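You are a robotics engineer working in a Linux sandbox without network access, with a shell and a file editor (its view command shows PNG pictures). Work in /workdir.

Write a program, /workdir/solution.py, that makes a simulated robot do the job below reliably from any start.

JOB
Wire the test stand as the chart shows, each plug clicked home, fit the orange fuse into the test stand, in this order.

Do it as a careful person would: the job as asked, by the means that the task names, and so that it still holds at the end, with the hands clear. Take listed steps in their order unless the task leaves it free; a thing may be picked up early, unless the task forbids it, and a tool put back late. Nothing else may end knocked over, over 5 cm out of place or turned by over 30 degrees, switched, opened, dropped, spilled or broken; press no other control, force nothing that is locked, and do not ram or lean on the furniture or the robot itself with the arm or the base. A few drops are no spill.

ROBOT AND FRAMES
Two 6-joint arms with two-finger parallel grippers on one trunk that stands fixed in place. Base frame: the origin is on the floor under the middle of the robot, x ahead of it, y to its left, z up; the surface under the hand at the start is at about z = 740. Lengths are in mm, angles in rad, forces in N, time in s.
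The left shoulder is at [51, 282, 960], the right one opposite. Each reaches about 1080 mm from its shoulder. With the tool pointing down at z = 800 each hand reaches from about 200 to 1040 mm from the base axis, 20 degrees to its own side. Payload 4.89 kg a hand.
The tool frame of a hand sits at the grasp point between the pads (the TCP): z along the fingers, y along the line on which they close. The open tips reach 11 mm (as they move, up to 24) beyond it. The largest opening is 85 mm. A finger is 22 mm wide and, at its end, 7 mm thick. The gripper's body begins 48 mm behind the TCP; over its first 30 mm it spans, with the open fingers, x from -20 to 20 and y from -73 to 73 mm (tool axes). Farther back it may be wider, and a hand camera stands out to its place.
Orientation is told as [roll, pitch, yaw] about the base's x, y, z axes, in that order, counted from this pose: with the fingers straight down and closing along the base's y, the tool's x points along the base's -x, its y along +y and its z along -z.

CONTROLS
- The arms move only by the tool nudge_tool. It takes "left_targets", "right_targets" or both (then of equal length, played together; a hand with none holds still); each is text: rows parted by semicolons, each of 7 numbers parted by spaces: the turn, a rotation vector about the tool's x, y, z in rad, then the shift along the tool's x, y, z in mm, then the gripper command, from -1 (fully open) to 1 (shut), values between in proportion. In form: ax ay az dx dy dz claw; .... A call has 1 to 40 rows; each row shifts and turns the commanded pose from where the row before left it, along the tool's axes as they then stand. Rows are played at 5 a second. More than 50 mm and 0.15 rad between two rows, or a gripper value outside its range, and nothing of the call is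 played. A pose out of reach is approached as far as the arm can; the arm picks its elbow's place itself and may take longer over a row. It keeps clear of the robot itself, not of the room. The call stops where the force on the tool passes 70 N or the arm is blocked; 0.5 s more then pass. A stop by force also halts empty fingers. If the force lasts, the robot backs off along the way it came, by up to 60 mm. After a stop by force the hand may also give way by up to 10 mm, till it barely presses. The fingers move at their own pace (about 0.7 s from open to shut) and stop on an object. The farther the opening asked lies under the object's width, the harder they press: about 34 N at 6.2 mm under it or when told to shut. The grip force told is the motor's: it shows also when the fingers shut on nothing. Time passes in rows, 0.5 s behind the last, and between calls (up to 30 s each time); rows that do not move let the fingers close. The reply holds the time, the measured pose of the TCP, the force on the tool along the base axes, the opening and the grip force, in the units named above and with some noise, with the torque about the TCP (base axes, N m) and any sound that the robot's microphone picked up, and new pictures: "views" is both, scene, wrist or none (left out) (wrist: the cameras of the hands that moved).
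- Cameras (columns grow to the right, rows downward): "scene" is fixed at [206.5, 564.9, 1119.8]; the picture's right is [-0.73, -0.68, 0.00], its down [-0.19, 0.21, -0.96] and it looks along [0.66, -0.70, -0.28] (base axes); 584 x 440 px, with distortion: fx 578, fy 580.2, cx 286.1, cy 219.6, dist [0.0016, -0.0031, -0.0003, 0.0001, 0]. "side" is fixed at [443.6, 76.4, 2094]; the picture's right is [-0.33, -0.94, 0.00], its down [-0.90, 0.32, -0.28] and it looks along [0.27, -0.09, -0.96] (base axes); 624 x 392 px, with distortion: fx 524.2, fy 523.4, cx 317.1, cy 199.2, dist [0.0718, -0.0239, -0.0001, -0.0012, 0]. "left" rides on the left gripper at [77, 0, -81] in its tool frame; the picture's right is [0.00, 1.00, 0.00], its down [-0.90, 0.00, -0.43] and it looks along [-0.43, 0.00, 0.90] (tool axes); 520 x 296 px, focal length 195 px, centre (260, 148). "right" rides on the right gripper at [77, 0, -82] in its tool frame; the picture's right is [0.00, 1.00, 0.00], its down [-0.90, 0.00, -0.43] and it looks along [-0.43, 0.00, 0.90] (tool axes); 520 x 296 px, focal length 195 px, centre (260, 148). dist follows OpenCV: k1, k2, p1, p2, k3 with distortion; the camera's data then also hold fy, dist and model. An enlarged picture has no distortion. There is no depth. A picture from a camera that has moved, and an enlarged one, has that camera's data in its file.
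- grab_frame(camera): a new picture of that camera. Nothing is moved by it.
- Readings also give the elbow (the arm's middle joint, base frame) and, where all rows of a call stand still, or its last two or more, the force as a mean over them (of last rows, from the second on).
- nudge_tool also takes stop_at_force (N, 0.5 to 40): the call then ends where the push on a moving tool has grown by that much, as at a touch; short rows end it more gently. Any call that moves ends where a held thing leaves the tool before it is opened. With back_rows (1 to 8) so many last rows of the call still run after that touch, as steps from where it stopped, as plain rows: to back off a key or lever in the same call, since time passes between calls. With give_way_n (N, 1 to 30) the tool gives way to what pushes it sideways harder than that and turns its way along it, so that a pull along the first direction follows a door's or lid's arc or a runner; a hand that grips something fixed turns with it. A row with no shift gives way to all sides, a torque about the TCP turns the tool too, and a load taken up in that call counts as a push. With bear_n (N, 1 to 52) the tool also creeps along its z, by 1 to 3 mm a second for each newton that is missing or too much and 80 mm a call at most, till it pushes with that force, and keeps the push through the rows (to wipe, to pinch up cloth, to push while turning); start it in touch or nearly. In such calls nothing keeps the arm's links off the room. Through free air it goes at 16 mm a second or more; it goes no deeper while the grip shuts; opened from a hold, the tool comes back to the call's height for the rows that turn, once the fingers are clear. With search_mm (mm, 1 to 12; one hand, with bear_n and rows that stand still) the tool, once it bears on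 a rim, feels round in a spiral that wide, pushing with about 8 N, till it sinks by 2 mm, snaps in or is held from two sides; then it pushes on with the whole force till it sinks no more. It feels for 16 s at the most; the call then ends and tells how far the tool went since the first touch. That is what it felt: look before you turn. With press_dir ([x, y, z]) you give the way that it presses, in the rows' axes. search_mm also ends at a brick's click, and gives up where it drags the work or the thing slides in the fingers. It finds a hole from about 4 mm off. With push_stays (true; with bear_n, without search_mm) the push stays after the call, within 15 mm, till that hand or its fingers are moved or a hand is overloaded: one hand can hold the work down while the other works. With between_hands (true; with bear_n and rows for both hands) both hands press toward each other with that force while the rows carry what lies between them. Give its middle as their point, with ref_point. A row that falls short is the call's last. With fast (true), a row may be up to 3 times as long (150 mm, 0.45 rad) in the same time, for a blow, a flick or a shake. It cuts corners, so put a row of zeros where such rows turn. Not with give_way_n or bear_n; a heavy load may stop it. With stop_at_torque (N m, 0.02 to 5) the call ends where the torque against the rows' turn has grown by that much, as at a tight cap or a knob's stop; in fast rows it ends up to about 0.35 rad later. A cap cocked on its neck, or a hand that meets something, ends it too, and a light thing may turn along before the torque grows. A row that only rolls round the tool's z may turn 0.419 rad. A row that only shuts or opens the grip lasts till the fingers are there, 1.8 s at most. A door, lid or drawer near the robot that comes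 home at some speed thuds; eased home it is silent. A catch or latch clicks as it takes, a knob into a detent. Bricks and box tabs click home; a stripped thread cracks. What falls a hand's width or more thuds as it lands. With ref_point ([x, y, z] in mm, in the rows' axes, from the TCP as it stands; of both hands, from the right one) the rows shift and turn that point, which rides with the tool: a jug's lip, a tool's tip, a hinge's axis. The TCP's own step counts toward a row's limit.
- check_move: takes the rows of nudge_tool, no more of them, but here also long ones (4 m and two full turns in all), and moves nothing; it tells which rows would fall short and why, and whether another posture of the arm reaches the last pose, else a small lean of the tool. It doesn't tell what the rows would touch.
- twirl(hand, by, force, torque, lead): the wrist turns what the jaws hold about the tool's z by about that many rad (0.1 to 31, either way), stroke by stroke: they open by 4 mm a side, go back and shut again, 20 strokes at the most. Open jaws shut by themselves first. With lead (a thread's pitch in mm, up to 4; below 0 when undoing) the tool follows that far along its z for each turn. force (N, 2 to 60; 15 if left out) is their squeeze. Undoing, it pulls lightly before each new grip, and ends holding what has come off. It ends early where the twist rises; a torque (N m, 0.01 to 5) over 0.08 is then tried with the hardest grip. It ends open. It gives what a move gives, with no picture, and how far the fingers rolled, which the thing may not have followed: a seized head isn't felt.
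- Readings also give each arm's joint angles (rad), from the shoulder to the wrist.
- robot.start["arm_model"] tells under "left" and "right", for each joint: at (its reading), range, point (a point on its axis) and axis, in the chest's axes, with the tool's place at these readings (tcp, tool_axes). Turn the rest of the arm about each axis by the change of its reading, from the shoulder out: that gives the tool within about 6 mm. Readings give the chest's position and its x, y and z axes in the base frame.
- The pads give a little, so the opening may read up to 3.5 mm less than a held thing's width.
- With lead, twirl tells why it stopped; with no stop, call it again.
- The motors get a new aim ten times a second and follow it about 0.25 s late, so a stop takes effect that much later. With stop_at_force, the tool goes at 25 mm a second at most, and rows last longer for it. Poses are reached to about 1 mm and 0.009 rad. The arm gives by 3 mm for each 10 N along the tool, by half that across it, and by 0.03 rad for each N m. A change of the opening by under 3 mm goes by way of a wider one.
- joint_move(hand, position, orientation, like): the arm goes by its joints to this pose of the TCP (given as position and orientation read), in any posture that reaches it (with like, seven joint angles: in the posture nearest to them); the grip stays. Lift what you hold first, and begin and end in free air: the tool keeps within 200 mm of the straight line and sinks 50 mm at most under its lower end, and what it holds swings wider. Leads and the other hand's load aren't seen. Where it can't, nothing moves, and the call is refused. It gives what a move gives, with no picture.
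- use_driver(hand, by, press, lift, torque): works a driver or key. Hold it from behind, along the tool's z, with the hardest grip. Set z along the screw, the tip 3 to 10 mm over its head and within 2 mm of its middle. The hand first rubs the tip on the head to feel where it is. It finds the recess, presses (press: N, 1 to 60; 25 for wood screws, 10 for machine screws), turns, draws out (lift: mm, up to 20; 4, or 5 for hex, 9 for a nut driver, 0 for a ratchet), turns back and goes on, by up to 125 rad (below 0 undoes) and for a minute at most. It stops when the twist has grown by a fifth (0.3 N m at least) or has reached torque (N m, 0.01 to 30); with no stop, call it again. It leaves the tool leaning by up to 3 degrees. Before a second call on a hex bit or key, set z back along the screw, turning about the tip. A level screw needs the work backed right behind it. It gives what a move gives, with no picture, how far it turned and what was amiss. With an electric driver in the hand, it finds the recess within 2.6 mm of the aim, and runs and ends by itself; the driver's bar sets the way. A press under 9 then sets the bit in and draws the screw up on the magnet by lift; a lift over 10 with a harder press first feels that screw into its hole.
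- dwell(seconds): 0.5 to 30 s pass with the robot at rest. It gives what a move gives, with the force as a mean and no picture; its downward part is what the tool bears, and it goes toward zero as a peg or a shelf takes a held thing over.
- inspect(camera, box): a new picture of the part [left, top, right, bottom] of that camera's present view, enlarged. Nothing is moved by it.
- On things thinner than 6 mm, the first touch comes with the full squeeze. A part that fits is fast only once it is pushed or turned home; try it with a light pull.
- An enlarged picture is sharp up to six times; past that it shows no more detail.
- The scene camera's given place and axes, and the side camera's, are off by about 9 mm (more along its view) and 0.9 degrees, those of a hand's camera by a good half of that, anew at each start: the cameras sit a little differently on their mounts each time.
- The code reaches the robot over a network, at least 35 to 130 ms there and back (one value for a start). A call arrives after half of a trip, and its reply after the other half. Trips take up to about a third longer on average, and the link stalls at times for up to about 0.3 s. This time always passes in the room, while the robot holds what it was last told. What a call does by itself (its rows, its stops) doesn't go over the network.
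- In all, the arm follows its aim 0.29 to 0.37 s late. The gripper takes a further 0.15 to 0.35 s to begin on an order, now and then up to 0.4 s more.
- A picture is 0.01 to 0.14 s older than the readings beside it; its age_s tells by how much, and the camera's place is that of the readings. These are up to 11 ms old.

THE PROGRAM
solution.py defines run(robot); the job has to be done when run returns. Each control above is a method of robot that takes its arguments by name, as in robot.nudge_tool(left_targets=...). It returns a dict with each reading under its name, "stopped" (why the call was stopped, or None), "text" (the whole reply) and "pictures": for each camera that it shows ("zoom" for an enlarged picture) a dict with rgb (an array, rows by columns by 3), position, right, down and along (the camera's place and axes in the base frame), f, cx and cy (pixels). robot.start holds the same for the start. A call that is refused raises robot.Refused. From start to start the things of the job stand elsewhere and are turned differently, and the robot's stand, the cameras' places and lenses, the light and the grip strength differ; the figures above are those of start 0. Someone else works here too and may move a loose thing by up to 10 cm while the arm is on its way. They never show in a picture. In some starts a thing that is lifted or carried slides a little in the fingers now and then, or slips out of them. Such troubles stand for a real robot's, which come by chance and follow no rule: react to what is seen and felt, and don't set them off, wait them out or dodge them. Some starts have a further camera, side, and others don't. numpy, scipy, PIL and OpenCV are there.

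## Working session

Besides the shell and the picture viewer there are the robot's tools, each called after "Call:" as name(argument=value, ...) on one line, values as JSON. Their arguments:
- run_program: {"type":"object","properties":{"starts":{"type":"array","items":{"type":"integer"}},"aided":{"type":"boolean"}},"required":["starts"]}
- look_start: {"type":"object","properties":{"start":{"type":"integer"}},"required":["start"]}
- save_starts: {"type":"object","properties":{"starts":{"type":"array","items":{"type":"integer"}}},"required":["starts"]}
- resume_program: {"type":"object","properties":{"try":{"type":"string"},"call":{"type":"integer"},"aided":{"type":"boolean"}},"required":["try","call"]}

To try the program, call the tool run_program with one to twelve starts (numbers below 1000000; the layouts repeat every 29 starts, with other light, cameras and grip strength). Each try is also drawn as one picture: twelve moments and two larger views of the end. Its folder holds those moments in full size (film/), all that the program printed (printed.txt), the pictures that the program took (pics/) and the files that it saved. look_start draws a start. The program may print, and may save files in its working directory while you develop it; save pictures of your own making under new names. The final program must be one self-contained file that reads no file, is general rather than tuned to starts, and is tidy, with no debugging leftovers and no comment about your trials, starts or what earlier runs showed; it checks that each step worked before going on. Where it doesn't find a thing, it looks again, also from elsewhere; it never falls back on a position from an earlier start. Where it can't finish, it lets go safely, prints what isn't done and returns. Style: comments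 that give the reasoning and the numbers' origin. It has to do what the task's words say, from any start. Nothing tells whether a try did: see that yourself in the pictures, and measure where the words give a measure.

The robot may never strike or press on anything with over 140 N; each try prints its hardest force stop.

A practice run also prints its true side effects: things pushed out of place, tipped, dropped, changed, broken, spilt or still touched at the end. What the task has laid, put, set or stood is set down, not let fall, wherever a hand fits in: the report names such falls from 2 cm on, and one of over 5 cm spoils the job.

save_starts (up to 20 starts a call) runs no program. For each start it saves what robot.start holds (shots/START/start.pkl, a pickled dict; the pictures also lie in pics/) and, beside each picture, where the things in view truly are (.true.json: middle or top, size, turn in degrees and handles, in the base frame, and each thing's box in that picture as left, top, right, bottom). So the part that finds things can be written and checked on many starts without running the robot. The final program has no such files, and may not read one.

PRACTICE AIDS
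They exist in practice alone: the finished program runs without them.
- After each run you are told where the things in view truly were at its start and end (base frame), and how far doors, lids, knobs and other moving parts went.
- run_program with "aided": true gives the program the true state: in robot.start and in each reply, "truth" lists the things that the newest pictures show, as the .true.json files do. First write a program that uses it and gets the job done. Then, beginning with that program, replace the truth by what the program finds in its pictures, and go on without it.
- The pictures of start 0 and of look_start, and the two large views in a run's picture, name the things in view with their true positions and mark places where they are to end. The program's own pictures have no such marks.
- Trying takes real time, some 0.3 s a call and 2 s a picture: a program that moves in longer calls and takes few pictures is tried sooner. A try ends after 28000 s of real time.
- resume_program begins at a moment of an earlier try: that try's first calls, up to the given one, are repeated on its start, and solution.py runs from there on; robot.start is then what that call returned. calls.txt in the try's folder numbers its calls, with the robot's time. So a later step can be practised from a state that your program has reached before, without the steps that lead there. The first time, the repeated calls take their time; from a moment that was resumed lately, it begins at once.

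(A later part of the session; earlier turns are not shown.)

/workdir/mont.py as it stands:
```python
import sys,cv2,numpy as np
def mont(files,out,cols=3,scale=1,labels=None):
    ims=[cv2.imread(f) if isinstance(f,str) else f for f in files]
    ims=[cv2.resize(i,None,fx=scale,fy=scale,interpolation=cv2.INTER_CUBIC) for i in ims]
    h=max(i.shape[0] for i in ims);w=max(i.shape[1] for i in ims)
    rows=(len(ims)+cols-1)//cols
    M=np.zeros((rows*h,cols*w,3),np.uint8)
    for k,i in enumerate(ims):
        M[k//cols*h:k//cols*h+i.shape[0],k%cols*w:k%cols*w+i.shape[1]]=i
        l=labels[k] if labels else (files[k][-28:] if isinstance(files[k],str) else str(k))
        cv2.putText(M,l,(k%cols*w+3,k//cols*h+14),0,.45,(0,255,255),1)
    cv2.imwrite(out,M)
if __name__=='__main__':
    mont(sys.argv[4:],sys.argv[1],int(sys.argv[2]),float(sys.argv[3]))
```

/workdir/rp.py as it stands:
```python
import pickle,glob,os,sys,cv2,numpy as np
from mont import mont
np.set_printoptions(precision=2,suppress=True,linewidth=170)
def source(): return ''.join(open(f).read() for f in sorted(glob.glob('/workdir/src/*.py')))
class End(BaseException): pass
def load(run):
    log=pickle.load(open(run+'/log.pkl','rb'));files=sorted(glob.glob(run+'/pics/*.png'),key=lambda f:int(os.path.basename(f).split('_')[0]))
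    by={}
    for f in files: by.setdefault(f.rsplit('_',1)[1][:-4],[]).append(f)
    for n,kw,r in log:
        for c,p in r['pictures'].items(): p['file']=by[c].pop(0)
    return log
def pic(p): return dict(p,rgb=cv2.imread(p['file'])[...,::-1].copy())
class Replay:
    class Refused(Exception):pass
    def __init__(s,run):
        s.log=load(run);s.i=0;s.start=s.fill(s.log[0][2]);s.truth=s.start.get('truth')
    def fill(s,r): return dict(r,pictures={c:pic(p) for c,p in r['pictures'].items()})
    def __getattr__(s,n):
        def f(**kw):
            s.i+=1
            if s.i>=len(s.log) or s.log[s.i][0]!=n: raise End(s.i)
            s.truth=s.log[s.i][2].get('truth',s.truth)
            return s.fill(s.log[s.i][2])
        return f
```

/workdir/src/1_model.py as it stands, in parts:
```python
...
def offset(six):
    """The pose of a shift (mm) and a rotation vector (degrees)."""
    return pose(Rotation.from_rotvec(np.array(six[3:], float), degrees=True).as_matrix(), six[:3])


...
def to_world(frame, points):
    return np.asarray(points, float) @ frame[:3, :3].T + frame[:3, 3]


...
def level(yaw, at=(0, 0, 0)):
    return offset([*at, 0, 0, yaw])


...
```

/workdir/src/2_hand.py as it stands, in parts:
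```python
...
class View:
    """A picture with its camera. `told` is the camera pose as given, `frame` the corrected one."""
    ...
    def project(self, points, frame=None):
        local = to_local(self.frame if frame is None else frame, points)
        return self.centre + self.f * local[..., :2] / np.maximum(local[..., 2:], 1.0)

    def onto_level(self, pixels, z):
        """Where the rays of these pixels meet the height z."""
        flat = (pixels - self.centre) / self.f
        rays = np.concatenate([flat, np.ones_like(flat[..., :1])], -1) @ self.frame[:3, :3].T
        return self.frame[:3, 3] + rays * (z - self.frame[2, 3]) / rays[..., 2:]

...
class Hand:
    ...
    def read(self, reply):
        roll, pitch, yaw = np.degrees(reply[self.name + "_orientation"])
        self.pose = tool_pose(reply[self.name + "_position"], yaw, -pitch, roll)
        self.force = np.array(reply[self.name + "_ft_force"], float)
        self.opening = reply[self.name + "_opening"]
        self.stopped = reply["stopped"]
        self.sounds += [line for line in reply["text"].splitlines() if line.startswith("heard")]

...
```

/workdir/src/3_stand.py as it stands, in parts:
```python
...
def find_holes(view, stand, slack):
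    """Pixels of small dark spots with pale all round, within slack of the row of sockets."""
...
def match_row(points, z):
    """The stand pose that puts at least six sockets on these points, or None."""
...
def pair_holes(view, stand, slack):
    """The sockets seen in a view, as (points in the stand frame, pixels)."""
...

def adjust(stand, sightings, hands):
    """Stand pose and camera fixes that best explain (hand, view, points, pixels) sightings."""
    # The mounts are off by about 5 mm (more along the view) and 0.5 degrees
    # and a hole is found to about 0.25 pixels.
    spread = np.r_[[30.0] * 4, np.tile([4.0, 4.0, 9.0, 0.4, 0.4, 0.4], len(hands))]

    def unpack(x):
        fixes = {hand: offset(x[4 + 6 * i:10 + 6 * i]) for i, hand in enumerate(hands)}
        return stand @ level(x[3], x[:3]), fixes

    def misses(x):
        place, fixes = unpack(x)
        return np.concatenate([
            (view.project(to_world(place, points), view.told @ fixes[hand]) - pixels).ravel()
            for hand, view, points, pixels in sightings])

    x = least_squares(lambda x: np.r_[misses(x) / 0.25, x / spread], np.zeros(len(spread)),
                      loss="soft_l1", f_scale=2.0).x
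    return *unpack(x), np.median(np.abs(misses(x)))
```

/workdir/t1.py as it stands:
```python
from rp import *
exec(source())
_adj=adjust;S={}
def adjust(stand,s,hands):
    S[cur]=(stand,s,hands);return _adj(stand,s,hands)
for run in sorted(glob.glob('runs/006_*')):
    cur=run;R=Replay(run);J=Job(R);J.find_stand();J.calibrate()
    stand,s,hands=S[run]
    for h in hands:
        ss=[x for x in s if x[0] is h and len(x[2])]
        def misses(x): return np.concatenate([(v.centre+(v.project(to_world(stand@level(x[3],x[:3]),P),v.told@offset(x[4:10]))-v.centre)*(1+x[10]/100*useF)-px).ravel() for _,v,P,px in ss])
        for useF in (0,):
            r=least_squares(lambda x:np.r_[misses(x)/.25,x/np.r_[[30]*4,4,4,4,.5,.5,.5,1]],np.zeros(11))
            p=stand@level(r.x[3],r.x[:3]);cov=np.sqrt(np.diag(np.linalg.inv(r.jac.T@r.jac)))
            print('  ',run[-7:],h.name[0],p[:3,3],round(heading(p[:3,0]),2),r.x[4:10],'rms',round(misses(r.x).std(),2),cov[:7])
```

Call:
run_program(starts=[0,7,16,5], aided=true)

```text
start 0: the program ran to its end; ended at 50 s after 27 calls; force stops 0; side effects: none; picture: runs/008_start0/film.png
truly, at the start (base frame, mm): red patch lead middle [750.0, -165.0, 743.0]; red patch plug middle [764.0, -57.0, 746.0], turned 158.0 degrees; red patch plug middle [802.0, -69.0, 746.0], turned -13.0 degrees; blue patch lead middle [791.0, 89.0, 743.0]; blue patch plug middle [747.0, 190.0, 746.0], turned 18.0 degrees; blue patch plug middle [786.0, 199.0, 746.0], turned -169.0 degrees; yellow patch lead middle [817.0, -361.0, 743.0]; yellow patch plug middle [765.0, -266.0, 746.0], turned 180.0 degrees; yellow patch plug middle [803.0, -253.0, 746.0], turned -171.0 degrees; test stand middle [916.0, -76.0, 790.0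], turned -90.0 degrees; orange fuse middle [863.0, 244.0, 753.0], turned 174.0 degrees; fuse board middle [868.0, 284.0, 748.0], turned -87.0 degrees
truly, at the end (base frame, mm): red patch lead middle [750.0, -165.0, 743.0]; red patch plug middle [764.0, -57.0, 746.0], turned 158.0 degrees; red patch plug middle [802.0, -69.0, 746.0], turned -13.0 degrees; blue patch lead middle [791.0, 89.0, 743.0]; blue patch plug middle [747.0, 190.0, 746.0], turned 18.0 degrees; blue patch plug middle [786.0, 199.0, 746.0], turned -169.0 degrees; yellow patch lead middle [817.0, -361.0, 743.0]; yellow patch plug middle [765.0, -266.0, 746.0], turned 180.0 degrees; yellow patch plug middle [803.0, -253.0, 746.0], turned -171.0 degrees; test stand middle [916.0, -76.0, 790.0], turned -90.0 degrees; wiring chart middle [1143.0, -35.0, 873.0], turned -79.0 degrees; orange fuse middle [863.0, 244.0, 753.0], turned 174.0 degrees; fuse board middle [868.0, 284.0, 748.0], turned -87.0 degrees
stand [855.3 -76.8 740.3] 0.29 miss 0.17 [4, 7, 4, 5, 5, 4, 7, 4, 5, 5]
real 53 cpu 4

start 7: the program ran to its end; ended at 51 s after 27 calls; force stops 0; side effects: none; picture: runs/008_start7/film.png
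truly, at the start (base frame, mm): red patch lead middle [688.0, -206.0, 743.0]; red patch plug middle [736.0, -108.0, 746.0], turned 139.0 degrees; red patch plug middle [768.0, -132.0, 746.0], turned -32.0 degrees; blue patch lead middle [732.0, 17.0, 743.0]; blue patch plug middle [755.0, 125.0, 746.0], turned -17.0 degrees; blue patch plug middle [792.0, 110.0, 746.0], turned 156.0 degrees; yellow patch lead middle [800.0, -461.0, 743.0]; yellow patch plug middle [732.0, -376.0, 746.0], turned -174.0 degrees; yellow patch plug middle [767.0, -357.0, 746.0], turned -160.0 degrees; test stand middle [898.0, -146.0, 790.0], turned -88.0 degrees
truly, at the end (base frame, mm): red patch lead middle [688.0, -206.0, 743.0]; red patch plug middle [736.0, -108.0, 746.0], turned 139.0 degrees; red patch plug middle [768.0, -132.0, 746.0], turned -32.0 degrees; blue patch lead middle [732.0, 17.0, 743.0]; blue patch plug middle [755.0, 125.0, 746.0], turned -17.0 degrees; blue patch plug middle [792.0, 110.0, 746.0], turned 156.0 degrees; yellow patch lead middle [800.0, -461.0, 743.0]; yellow patch plug middle [732.0, -376.0, 746.0], turned -174.0 degrees; yellow patch plug middle [767.0, -357.0, 746.0], turned -160.0 degrees; test stand middle [898.0, -146.0, 790.0], turned -88.0 degrees; wiring chart middle [1136.0, -119.0, 873.0], turned -96.0 degrees; orange fuse middle [915.0, 131.0, 753.0], turned -114.0 degrees; fuse board middle [940.0, 169.0, 748.0], turned -96.0 degrees
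stand [ 837.2 -148.7  739.8] 2.25 miss 0.28 [4, 7, 4, 5, 5, 4, 7, 5, 5, 5]
real 53 cpu 4

start 16: the program ran to its end; ended at 49 s after 27 calls; force stops 0; side effects: none; picture: runs/008_start16/film.png
truly, at the start (base frame, mm): red patch lead middle [737.0, -130.0, 743.0]; red patch plug middle [723.0, -22.0, 746.0], turned 172.0 degrees; red patch plug middle [763.0, -24.0, 746.0], turned 1.0 degrees; blue patch lead middle [831.0, 178.0, 743.0]; blue patch plug middle [745.0, 248.0, 746.0], turned -141.0 degrees; blue patch plug middle [776.0, 273.0, 746.0], turned -146.0 degrees; yellow patch lead middle [765.0, -441.0, 743.0]; yellow patch plug middle [739.0, -335.0, 746.0], turned 161.0 degrees; yellow patch plug middle [779.0, -333.0, 746.0], turned 175.0 degrees; test stand middle [889.0, -97.0, 790.0], turned -92.0 degrees; orange fuse middle [717.0, 309.0, 745.0], turned 84.0 degrees
truly, at the end (base frame, mm): red patch lead middle [737.0, -130.0, 743.0]; red patch plug middle [723.0, -22.0, 746.0], turned 172.0 degrees; red patch plug middle [763.0, -24.0, 746.0], turned 1.0 degrees; blue patch lead middle [831.0, 178.0, 743.0]; blue patch plug middle [745.0, 248.0, 746.0], turned -141.0 degrees; blue patch plug middle [776.0, 273.0, 746.0], turned -146.0 degrees; yellow patch lead middle [765.0, -441.0, 743.0]; yellow patch plug middle [739.0, -335.0, 746.0], turned 161.0 degrees; yellow patch plug middle [779.0, -333.0, 746.0], turned 175.0 degrees; test stand middle [889.0, -97.0, 790.0], turned -92.0 degrees; wiring chart middle [1076.0, -70.0, 873.0], turned -88.0 degrees; orange fuse middle [717.0, 309.0, 745.0], turned 84.0 degrees; fuse board middle [906.0, 262.0, 748.0], turned -94.0 degrees
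stand [828.2 -96.3 740.2] -1.33 miss 0.19 [4, 7, 4, 5, 4, 4, 8, 5, 5, 5]
real 51 cpu 4

start 5: the program ran to its end; ended at 49 s after 27 calls; force stops 0; side effects: none; picture: runs/008_start5/film.png
truly, at the start (base frame, mm): red patch lead middle [696.0, -30.0, 743.0]; red patch plug middle [720.0, 77.0, 746.0], turned 153.0 degrees; red patch plug middle [756.0, 61.0, 746.0], turned -18.0 degrees; blue patch lead middle [730.0, 246.0, 743.0]; blue patch plug middle [776.0, 346.0, 746.0], turned -30.0 degrees; blue patch plug middle [809.0, 323.0, 746.0], turned 143.0 degrees; yellow patch lead middle [781.0, -284.0, 743.0]; yellow patch plug middle [747.0, -181.0, 746.0], turned 165.0 degrees; yellow patch plug middle [786.0, -176.0, 746.0], turned 180.0 degrees; test stand middle [904.0, 8.0, 790.0], turned -95.0 degrees; orange fuse middle [866.0, 383.0, 745.0], turned -124.0 degrees
truly, at the end (base frame, mm): red patch lead middle [696.0, -30.0, 743.0]; red patch plug middle [720.0, 77.0, 746.0], turned 153.0 degrees; red patch plug middle [756.0, 61.0, 746.0], turned -18.0 degrees; blue patch lead middle [730.0, 246.0, 743.0]; blue patch plug middle [776.0, 346.0, 746.0], turned -30.0 degrees; blue patch plug middle [809.0, 323.0, 746.0], turned 143.0 degrees; yellow patch lead middle [781.0, -284.0, 743.0]; yellow patch plug middle [747.0, -181.0, 746.0], turned 165.0 degrees; yellow patch plug middle [786.0, -176.0, 746.0], turned 180.0 degrees; test stand middle [904.0, 8.0, 790.0], turned -95.0 degrees; wiring chart middle [1132.0, 4.0, 873.0], turned -92.0 degrees; fuse board middle [938.0, 344.0, 748.0], turned -78.0 degrees; orange fuse middle [866.0, 383.0, 745.0], turned -124.0 degrees
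stand [844.2  12.6 739.8] -5.2 miss 0.17 [5, 7, 5, 5, 5, 4, 7, 4, 5, 5]
real 51 cpu 4
```

```bash
cd /workdir && sed -i "s/runs\/006_\*/runs\/008_*/" t1.py && python3 t1.py
```

```text
stand [855.3 -76.8 740.3] 0.29 miss 0.17 [4, 7, 4, 5, 5, 4, 7, 4, 5, 5]
   _start0 l [854.95 -76.37 740.04] 0.14 [ 3.22 -4.7  -2.88 -0.36 -0.64 -0.14] rms 0.22 [0.11 0.08 0.14 0.05 0.22 0.19 0.08]
   _start0 r [855.6 -77.1 740.4] 0.15 [ 2.17  3.99 -2.16 -0.08 -0.04  0.24] rms 0.13 [0.07 0.08 0.14 0.05 0.23 0.19 0.09]
stand [828.2 -96.3 740.2] -1.33 miss 0.19 [4, 7, 4, 5, 4, 4, 8, 5, 5, 5]
   start16 l [827.8  -95.79 740.23] -1.47 [ 1.09 -0.66 17.59  0.17 -0.31 -0.  ] rms 0.12 [0.1  0.07 0.13 0.05 0.21 0.18 0.07]
   start16 r [828.51 -96.85 739.81] -1.59 [-3.52 -6.81 -2.68  0.22 -0.26  0.1 ] rms 0.11 [0.07 0.07 0.13 0.05 0.23 0.18 0.07]
stand [844.2  12.6 739.8] -5.2 miss 0.17 [5, 7, 5, 5, 5, 4, 7, 4, 5, 5]
   _start5 l [844.17  11.82 740.09] -5.15 [ -3.67  -1.67 -13.31  -0.11  -0.25   0.07] rms 0.21 [0.11 0.08 0.15 0.05 0.21 0.19 0.08]
   _start5 r [844.13  13.03 739.78] -5.21 [-1.45  2.83  1.1  -0.35 -0.21  0.06] rms 0.2 [0.06 0.08 0.14 0.05 0.21 0.18 0.08]
stand [ 837.2 -148.7  739.8] 2.25 miss 0.28 [4, 7, 4, 5, 5, 4, 7, 5, 5, 5]
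   _start7 l [ 836.27 -148.66  739.79] 1.88 [ 4.6  -2.27  8.36 -0.52 -0.42 -0.48] rms 0.12 [0.1  0.07 0.14 0.05 0.21 0.18 0.07]
   _start7 r [ 837.91 -149.02  739.64] 2.01 [-1.64  1.2  -5.42 -0.29 -0.2  -0.34] rms 0.14 [0.07 0.09 0.13 0.05 0.25 0.2  0.09]
```

```bash
cd /workdir && python3 - <<'E'
s=open('src/3_stand.py').read()
i=s.index('def adjust(')
s=s[:i]+'''def adjust(stand, sightings):
    """Stand pose and camera fix that best explain one camera's (view, points, pixels)."""
    # A mount is off by about 5 mm (more along the view) and 0.5 degrees,
    # and a hole is found to about 0.25 pixels.
    spread = np.array([30.0, 30.0, 30.0, 30.0, 4.0, 4.0, 9.0, 0.4, 0.4, 0.4])

    def misses(x):
        place, fix = stand @ level(x[3], x[:3]), offset(x[4:])
        return np.concatenate([(view.project(to_world(place, points), view.told @ fix) - pixels)
                               for view, points, pixels in sightings]).ravel()

    x = least_squares(lambda x: np.r_[misses(x) / 0.25, x / spread], np.zeros(len(spread)),
                      loss="soft_l1", f_scale=2.0).x
    return stand @ level(x[3], x[:3]), offset(x[4:]), np.median(np.abs(misses(x)))


'''
open('src/3_stand.py','w').write(s)
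E
cat > d6.py <<'E'
from rp import *
exec(source())
def get6(run):
    R=Replay(run);log=R.log
    zs=[(kw['camera'],pic(r['pictures']['zoom'])) for n,kw,r in log if n=='inspect']
    tr=[r.get('truth') for n,kw,r in log]
    g=level(0,(850,-70,740));pts=[]
    for c,p in zs[:3]:
        v=View(p,np.eye(4));pts+=list(v.onto_level(find_holes(v,g,45),782))
    stand=match_row(np.reshape(pts,(-1,3)),740);fix={};st={}
    for h in('left','right'):
        vs=[View(p,np.eye(4)) for c,p in zs[3:11] if c==h];s=stand
        for slack in (18,6):
            s,f,m=adjust(s,[(v,*pair_holes(v,s,slack)) for v in vs])
            for v in vs:v.frame=v.told@f
        fix[h]=f;st[h]=s
    truth={}
    for t in tr:
        for x in t or []: truth[(x['name'],tuple(np.round(x.get('middle',x.get('top')),0)))]=x
    return dict(stand=st['left'],st=st,pics=[(c,p,fix[c]) for c,p in zs[11:]],truth=list(truth.values()))
if __name__=='__main__':
    D={int(r.split('start')[1]):get6(r) for r in glob.glob('runs/006_*')}
    pickle.dump(D,open('d6.pkl','wb'))
    print(D[0]['truth'][1])
E
python3 d6.py; python3 - <<'E'
import json,glob,numpy as np
for i in range(0,29,2):
    j=json.load(open(glob.glob(f'/workdir/shots/{i}/pics/*scene.json')[0]));print(i,np.round(j['position']),np.round(j['along'],2),round(j['f']))
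E
```

```text
0 [ 206.  565. 1120.] [ 0.66 -0.7  -0.28] 578
2 [ 257.  608. 1204.] [ 0.54 -0.74 -0.4 ] 598
4 [ 249.  697. 1178.] [ 0.54 -0.77 -0.35] 584
6 [ 314.  658. 1152.] [ 0.51 -0.8  -0.32] 598
8 [ 348.  582. 1178.] [ 0.51 -0.79 -0.35] 566
10 [ 236.  726. 1109.] [ 0.58 -0.77 -0.27] 598
12 [ 277.  508. 1267.] [ 0.61 -0.66 -0.44] 598
14 [ 349.  791. 1176.] [ 0.43 -0.84 -0.34] 598
16 [ 338.  743. 1080.] [ 0.45 -0.86 -0.23] 598
18 [ 375.  631. 1148.] [ 0.45 -0.84 -0.3 ] 598
20 [ 462.  707. 1216.] [ 0.34 -0.84 -0.41] 566
22 [ 336.  787. 1105.] [ 0.44 -0.87 -0.23] 598
24 [ 507.  781. 1177.] [ 0.32 -0.87 -0.38] 548
26 [ 406.  811. 1134.] [ 0.41 -0.87 -0.28] 598
28 [ 502.  793. 1242.] [ 0.29 -0.85 -0.44] 566AttributeError: 'NoneType' object has no attribute 'rint'

The above exception was the direct cause of the following exception:

Traceback (most recent call last):
  File "/workdir/d6.py", line 22, in <module>
    D={int(r.split('start')[1]):get6(r) for r in glob.glob('runs/006_*')}
                                ~~~~^^^
  File "/workdir/d6.py", line 19, in get6
    for x in t or []: truth[(x['name'],tuple(np.round(x.get('middle',x.get('top')),0)))]=x
                                             ~~~~~~~~^^^^^^^^^^^^^^^^^^^^^^^^^^^^^^^^
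TypeError: loop of ufunc does not support argument 0 of type NoneType which has no callable rint method
```

```bash
cd /workdir && python3 - <<'E'
from rp import *
log=load('runs/006_start0')
for x in log[0][2]['truth'][:4]: print(x)
E
```

```text
{'name': 'red patch lead', 'centre': [750.0, -165.0, 743.0], 'corners': [[757.0, -78.0, 746.0], [711.0, -222.0, 742.0], [749.0, -235.0, 742.0], [795.0, -90.0, 746.0]], 'top_z': 746.0}
{'name': 'red patch plug', 'centre': [764.0, -57.0, 746.0], 'size': [13.0, 13.0, 48.0], 'yaw': 158.0, 'tilt': 90, 'foot_top_z': [740.0, 753.0]}
{'name': 'red patch plug', 'centre': [802.0, -69.0, 746.0], 'size': [13.0, 13.0, 48.0], 'yaw': -13.0, 'tilt': 90, 'foot_top_z': [740.0, 753.0]}
{'name': 'blue patch lead', 'centre': [791.0, 89.0, 743.0], 'corners': [[792.0, 176.0, 746.0], [753.0, 167.0, 746.0], [786.0, 21.0, 742.0], [823.0, 28.0, 742.0]], 'top_z': 746.0}
```

```bash
cd /workdir && sed -i "s/x.get('middle',x.get('top'))/x['centre']/" d6.py && python3 d6.py && python3 - <<'E'
from d6 import *
D=pickle.load(open('d6.pkl','rb'))
# hue / sat scatter for all pictures of each run
ims=[]
for k in sorted(D):
    H=np.zeros((128,360))
    for c,p,f in D[k]['pics']:
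        h=cv2.cvtColor(cv2.GaussianBlur(p['rgb'].astype(np.float32)/255,(0,0),1),cv2.COLOR_RGB2HSV).reshape(-1,3)
        h=h[h[:,2]>0.12]
        H+=np.histogram2d(1-h[:,1],(h[:,0]+60)%360,(128,360),((0,1),(0,360)))[0]
    im=cv2.applyColorMap(np.clip(np.log1p(H)*32,0,255).astype(np.uint8),cv2.COLORMAP_INFERNO)
    for x in range(0,360,30): im[:6,x]=255
    for y in range(0,128,32): im[y,:6]=255
    ims.append(im)
mont(ims,'v/hs.png',3,1.4,[str(k) for k in sorted(D)])
ims=[D[k]['pics'][i][1]['rgb'][...,::-1] for k in (0,8,25) for i in range(4)]
mont(ims,'v/sv.png',4,0.9)
E
```

```text
{'name': 'red patch plug', 'centre': [764.0, -57.0, 746.0], 'size': [13.0, 13.0, 48.0], 'yaw': 158.0, 'tilt': 90, 'foot_top_z': [740.0, 753.0]}
```

View /workdir/v/hs.png

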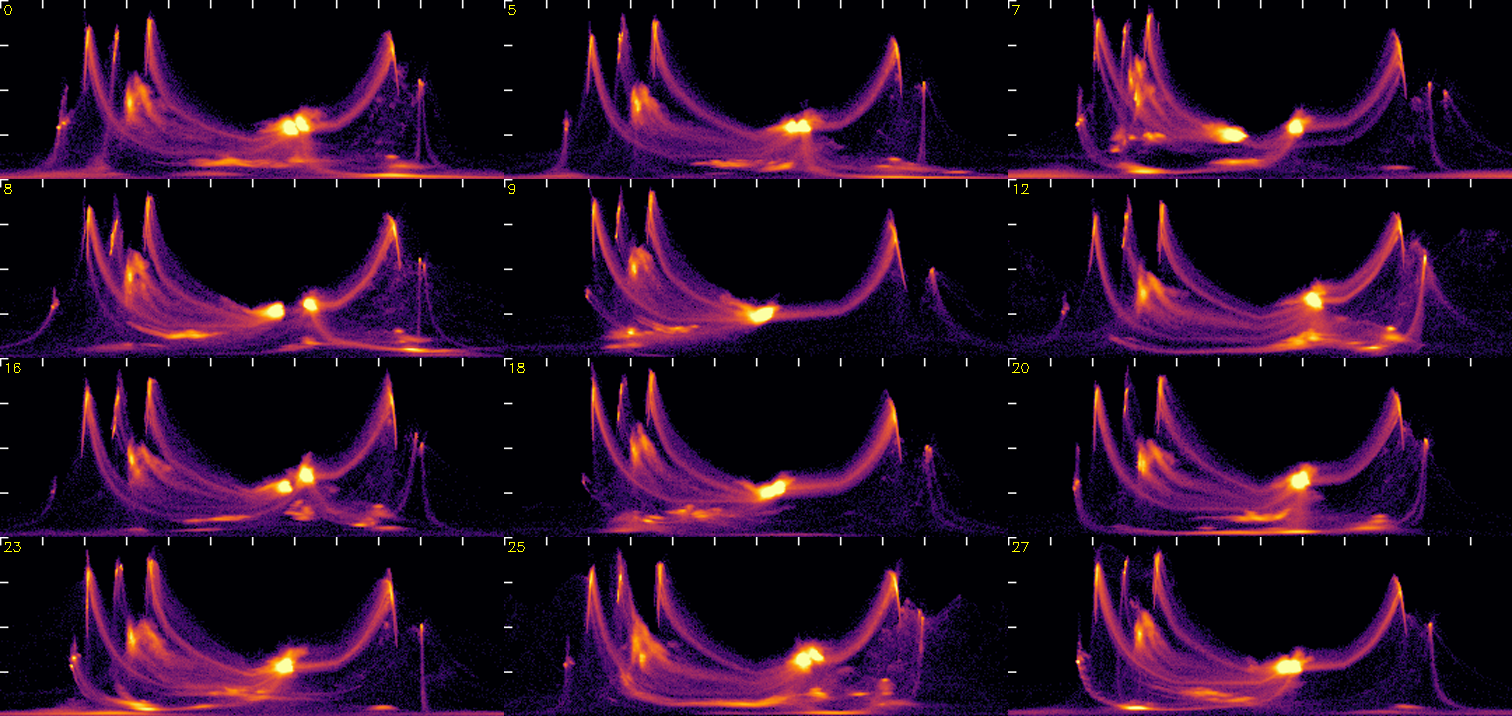

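View /workdir/v/sv.png

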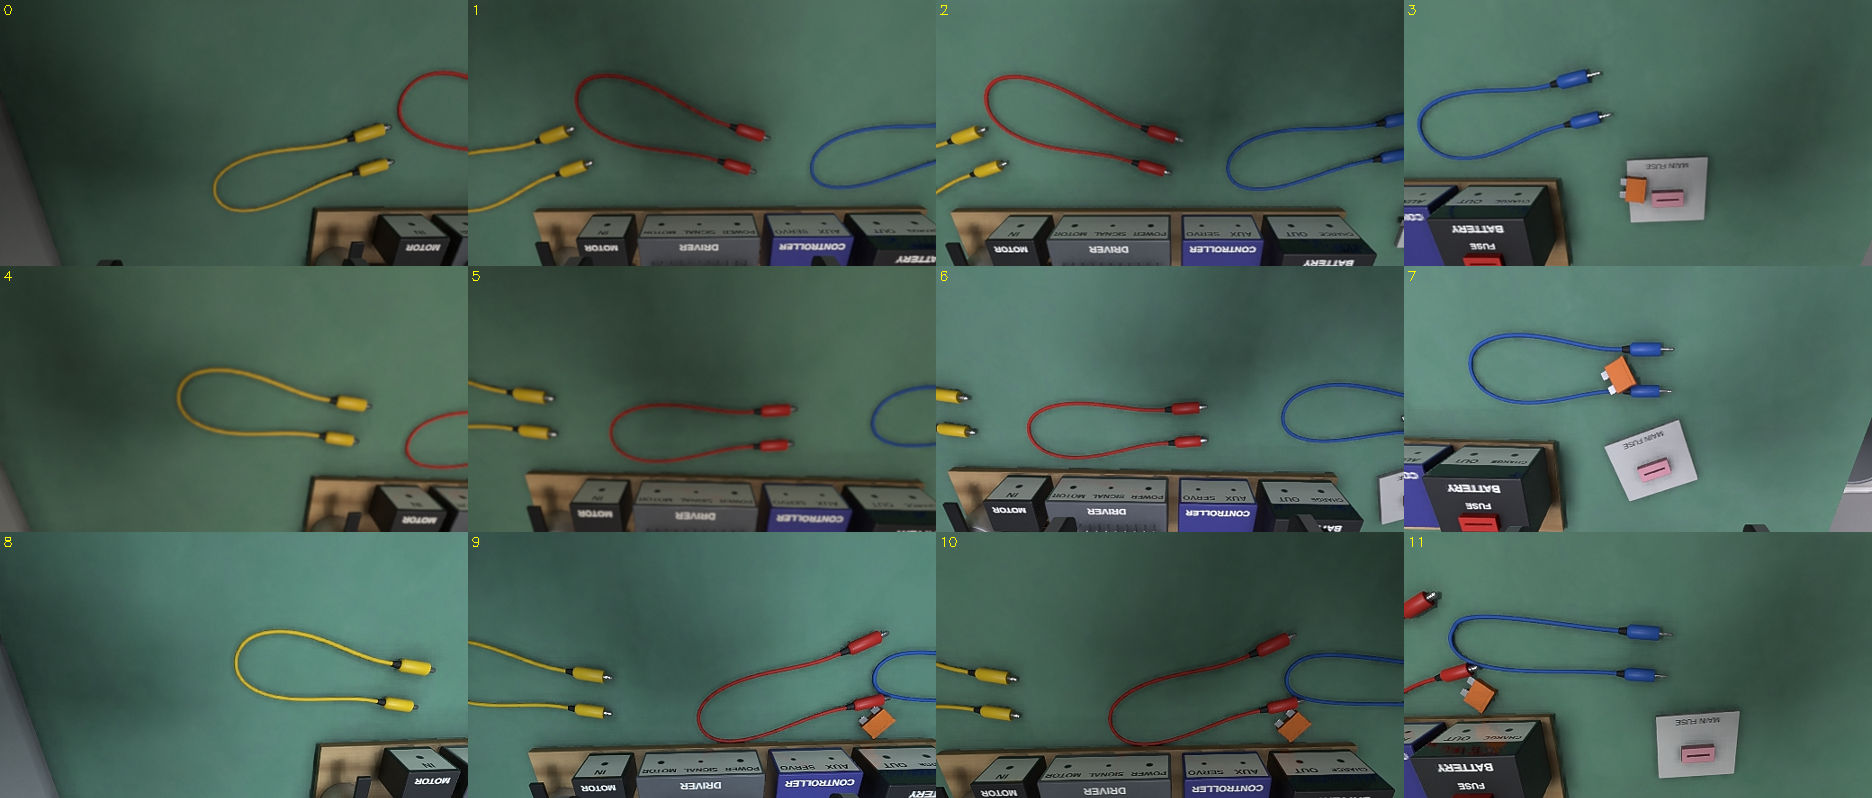

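```bash
cd /workdir && cat > t4.py <<'E'
from d6 import *
D=pickle.load(open('d6.pkl','rb'))
def gain(rgb):
    p=rgb.reshape(-1,3).astype(np.float32)
    g=p[(p[:,1]>1.1*p[:,0])&(p[:,1]>0.95*p[:,2])&(p[:,1]>25)]
    return np.median(g/g[:,1:2],0),len(g)/len(p)
ims=[]
for k in sorted(D):
    H=np.zeros((128,360));R=Replay(f'runs/006_start{k}')
    G={c:gain(R.start['pictures'][c]['rgb']) for c in('left','right')}
    print(k,G['left'][0],round(G['left'][1],2),gain(D[k]['pics'][3][1]['rgb'])[0],'|',G['right'][0],round(G['right'][1],2),gain(D[k]['pics'][0][1]['rgb'])[0])
    for c,p,f in D[k]['pics']:
        h=cv2.cvtColor(cv2.GaussianBlur(p['rgb'].astype(np.float32)/255*np.float32([.69,1,.85]/G[c][0]),(0,0),1),cv2.COLOR_RGB2HSV).reshape(-1,3)
        h=h[h[:,2]>0.12]
        H+=np.histogram2d(1-h[:,1],(h[:,0]+60)%360,(128,360),((0,1),(0,360)))[0]
    im=cv2.applyColorMap(np.clip(np.log1p(H)*32,0,255).astype(np.uint8),cv2.COLORMAP_INFERNO)
    for x in range(0,360,30): im[:6,x]=255
    for y in range(0,128,32): im[y,:6]=255
    ims.append(im)
mont(ims,'v/hs.png',3,1.4,[str(k) for k in sorted(D)])
print(np.degrees(R.start['arm_model']['left']['range']))
E
python3 t4.py
```

```text
0 [0.7  1.   0.88] 0.36 [0.7  1.   0.87] | [0.71 1.   0.85] 0.4 [0.71 1.   0.84]
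5 [0.7  1.   0.87] 0.38 [0.7  1.   0.87] | [0.7  1.   0.83] 0.31 [0.71 1.   0.83]
7 [0.71 1.   0.83] 0.31 [0.71 1.   0.83] | [0.82 1.   0.76] 0.37 [0.82 1.   0.75]
8 [0.71 1.   0.9 ] 0.23 [0.7 1.  0.9] | [0.74 1.   0.82] 0.32 [0.73 1.   0.81]
9 [0.76 1.   0.78] 0.37 [0.76 1.   0.78] | [0.76 1.   0.77] 0.27 [0.75 1.   0.77]
12 [0.68 1.   0.88] 0.25 [0.68 1.   0.88] | [0.67 1.   0.88] 0.34 [0.67 1.   0.88]
16 [0.67 1.   0.88] 0.4 [0.66 1.   0.88] | [0.72 1.   0.83] 0.36 [0.72 1.   0.83]
18 [0.73 1.   0.79] 0.3 [0.72 1.   0.79] | [0.75 1.   0.79] 0.44 [0.75 1.   0.78]
20 [0.68 1.   0.84] 0.34 [0.68 1.   0.84] | [0.69 1.   0.83] 0.25 [0.69 1.   0.83]
23 [0.72 1.   0.83] 0.42 [0.71 1.   0.83] | [0.72 1.   0.83] 0.35 [0.72 1.   0.83]
25 [0.69 1.   0.86] 0.35 [0.69 1.   0.86] | [0.66 1.   0.9 ] 0.33 [0.66 1.   0.9 ]
27 [0.73 1.   0.84] 0.28 [0.72 1.   0.84] | [0.72 1.   0.81] 0.3 [0.72 1.   0.8 ]
[[-170.  170.]
 [ -95.  112.]
 [   0.    0.]
 [   2.  164.]
 [ -66.  273.]
 [-170.  170.]
 [-175.  175.]]
```

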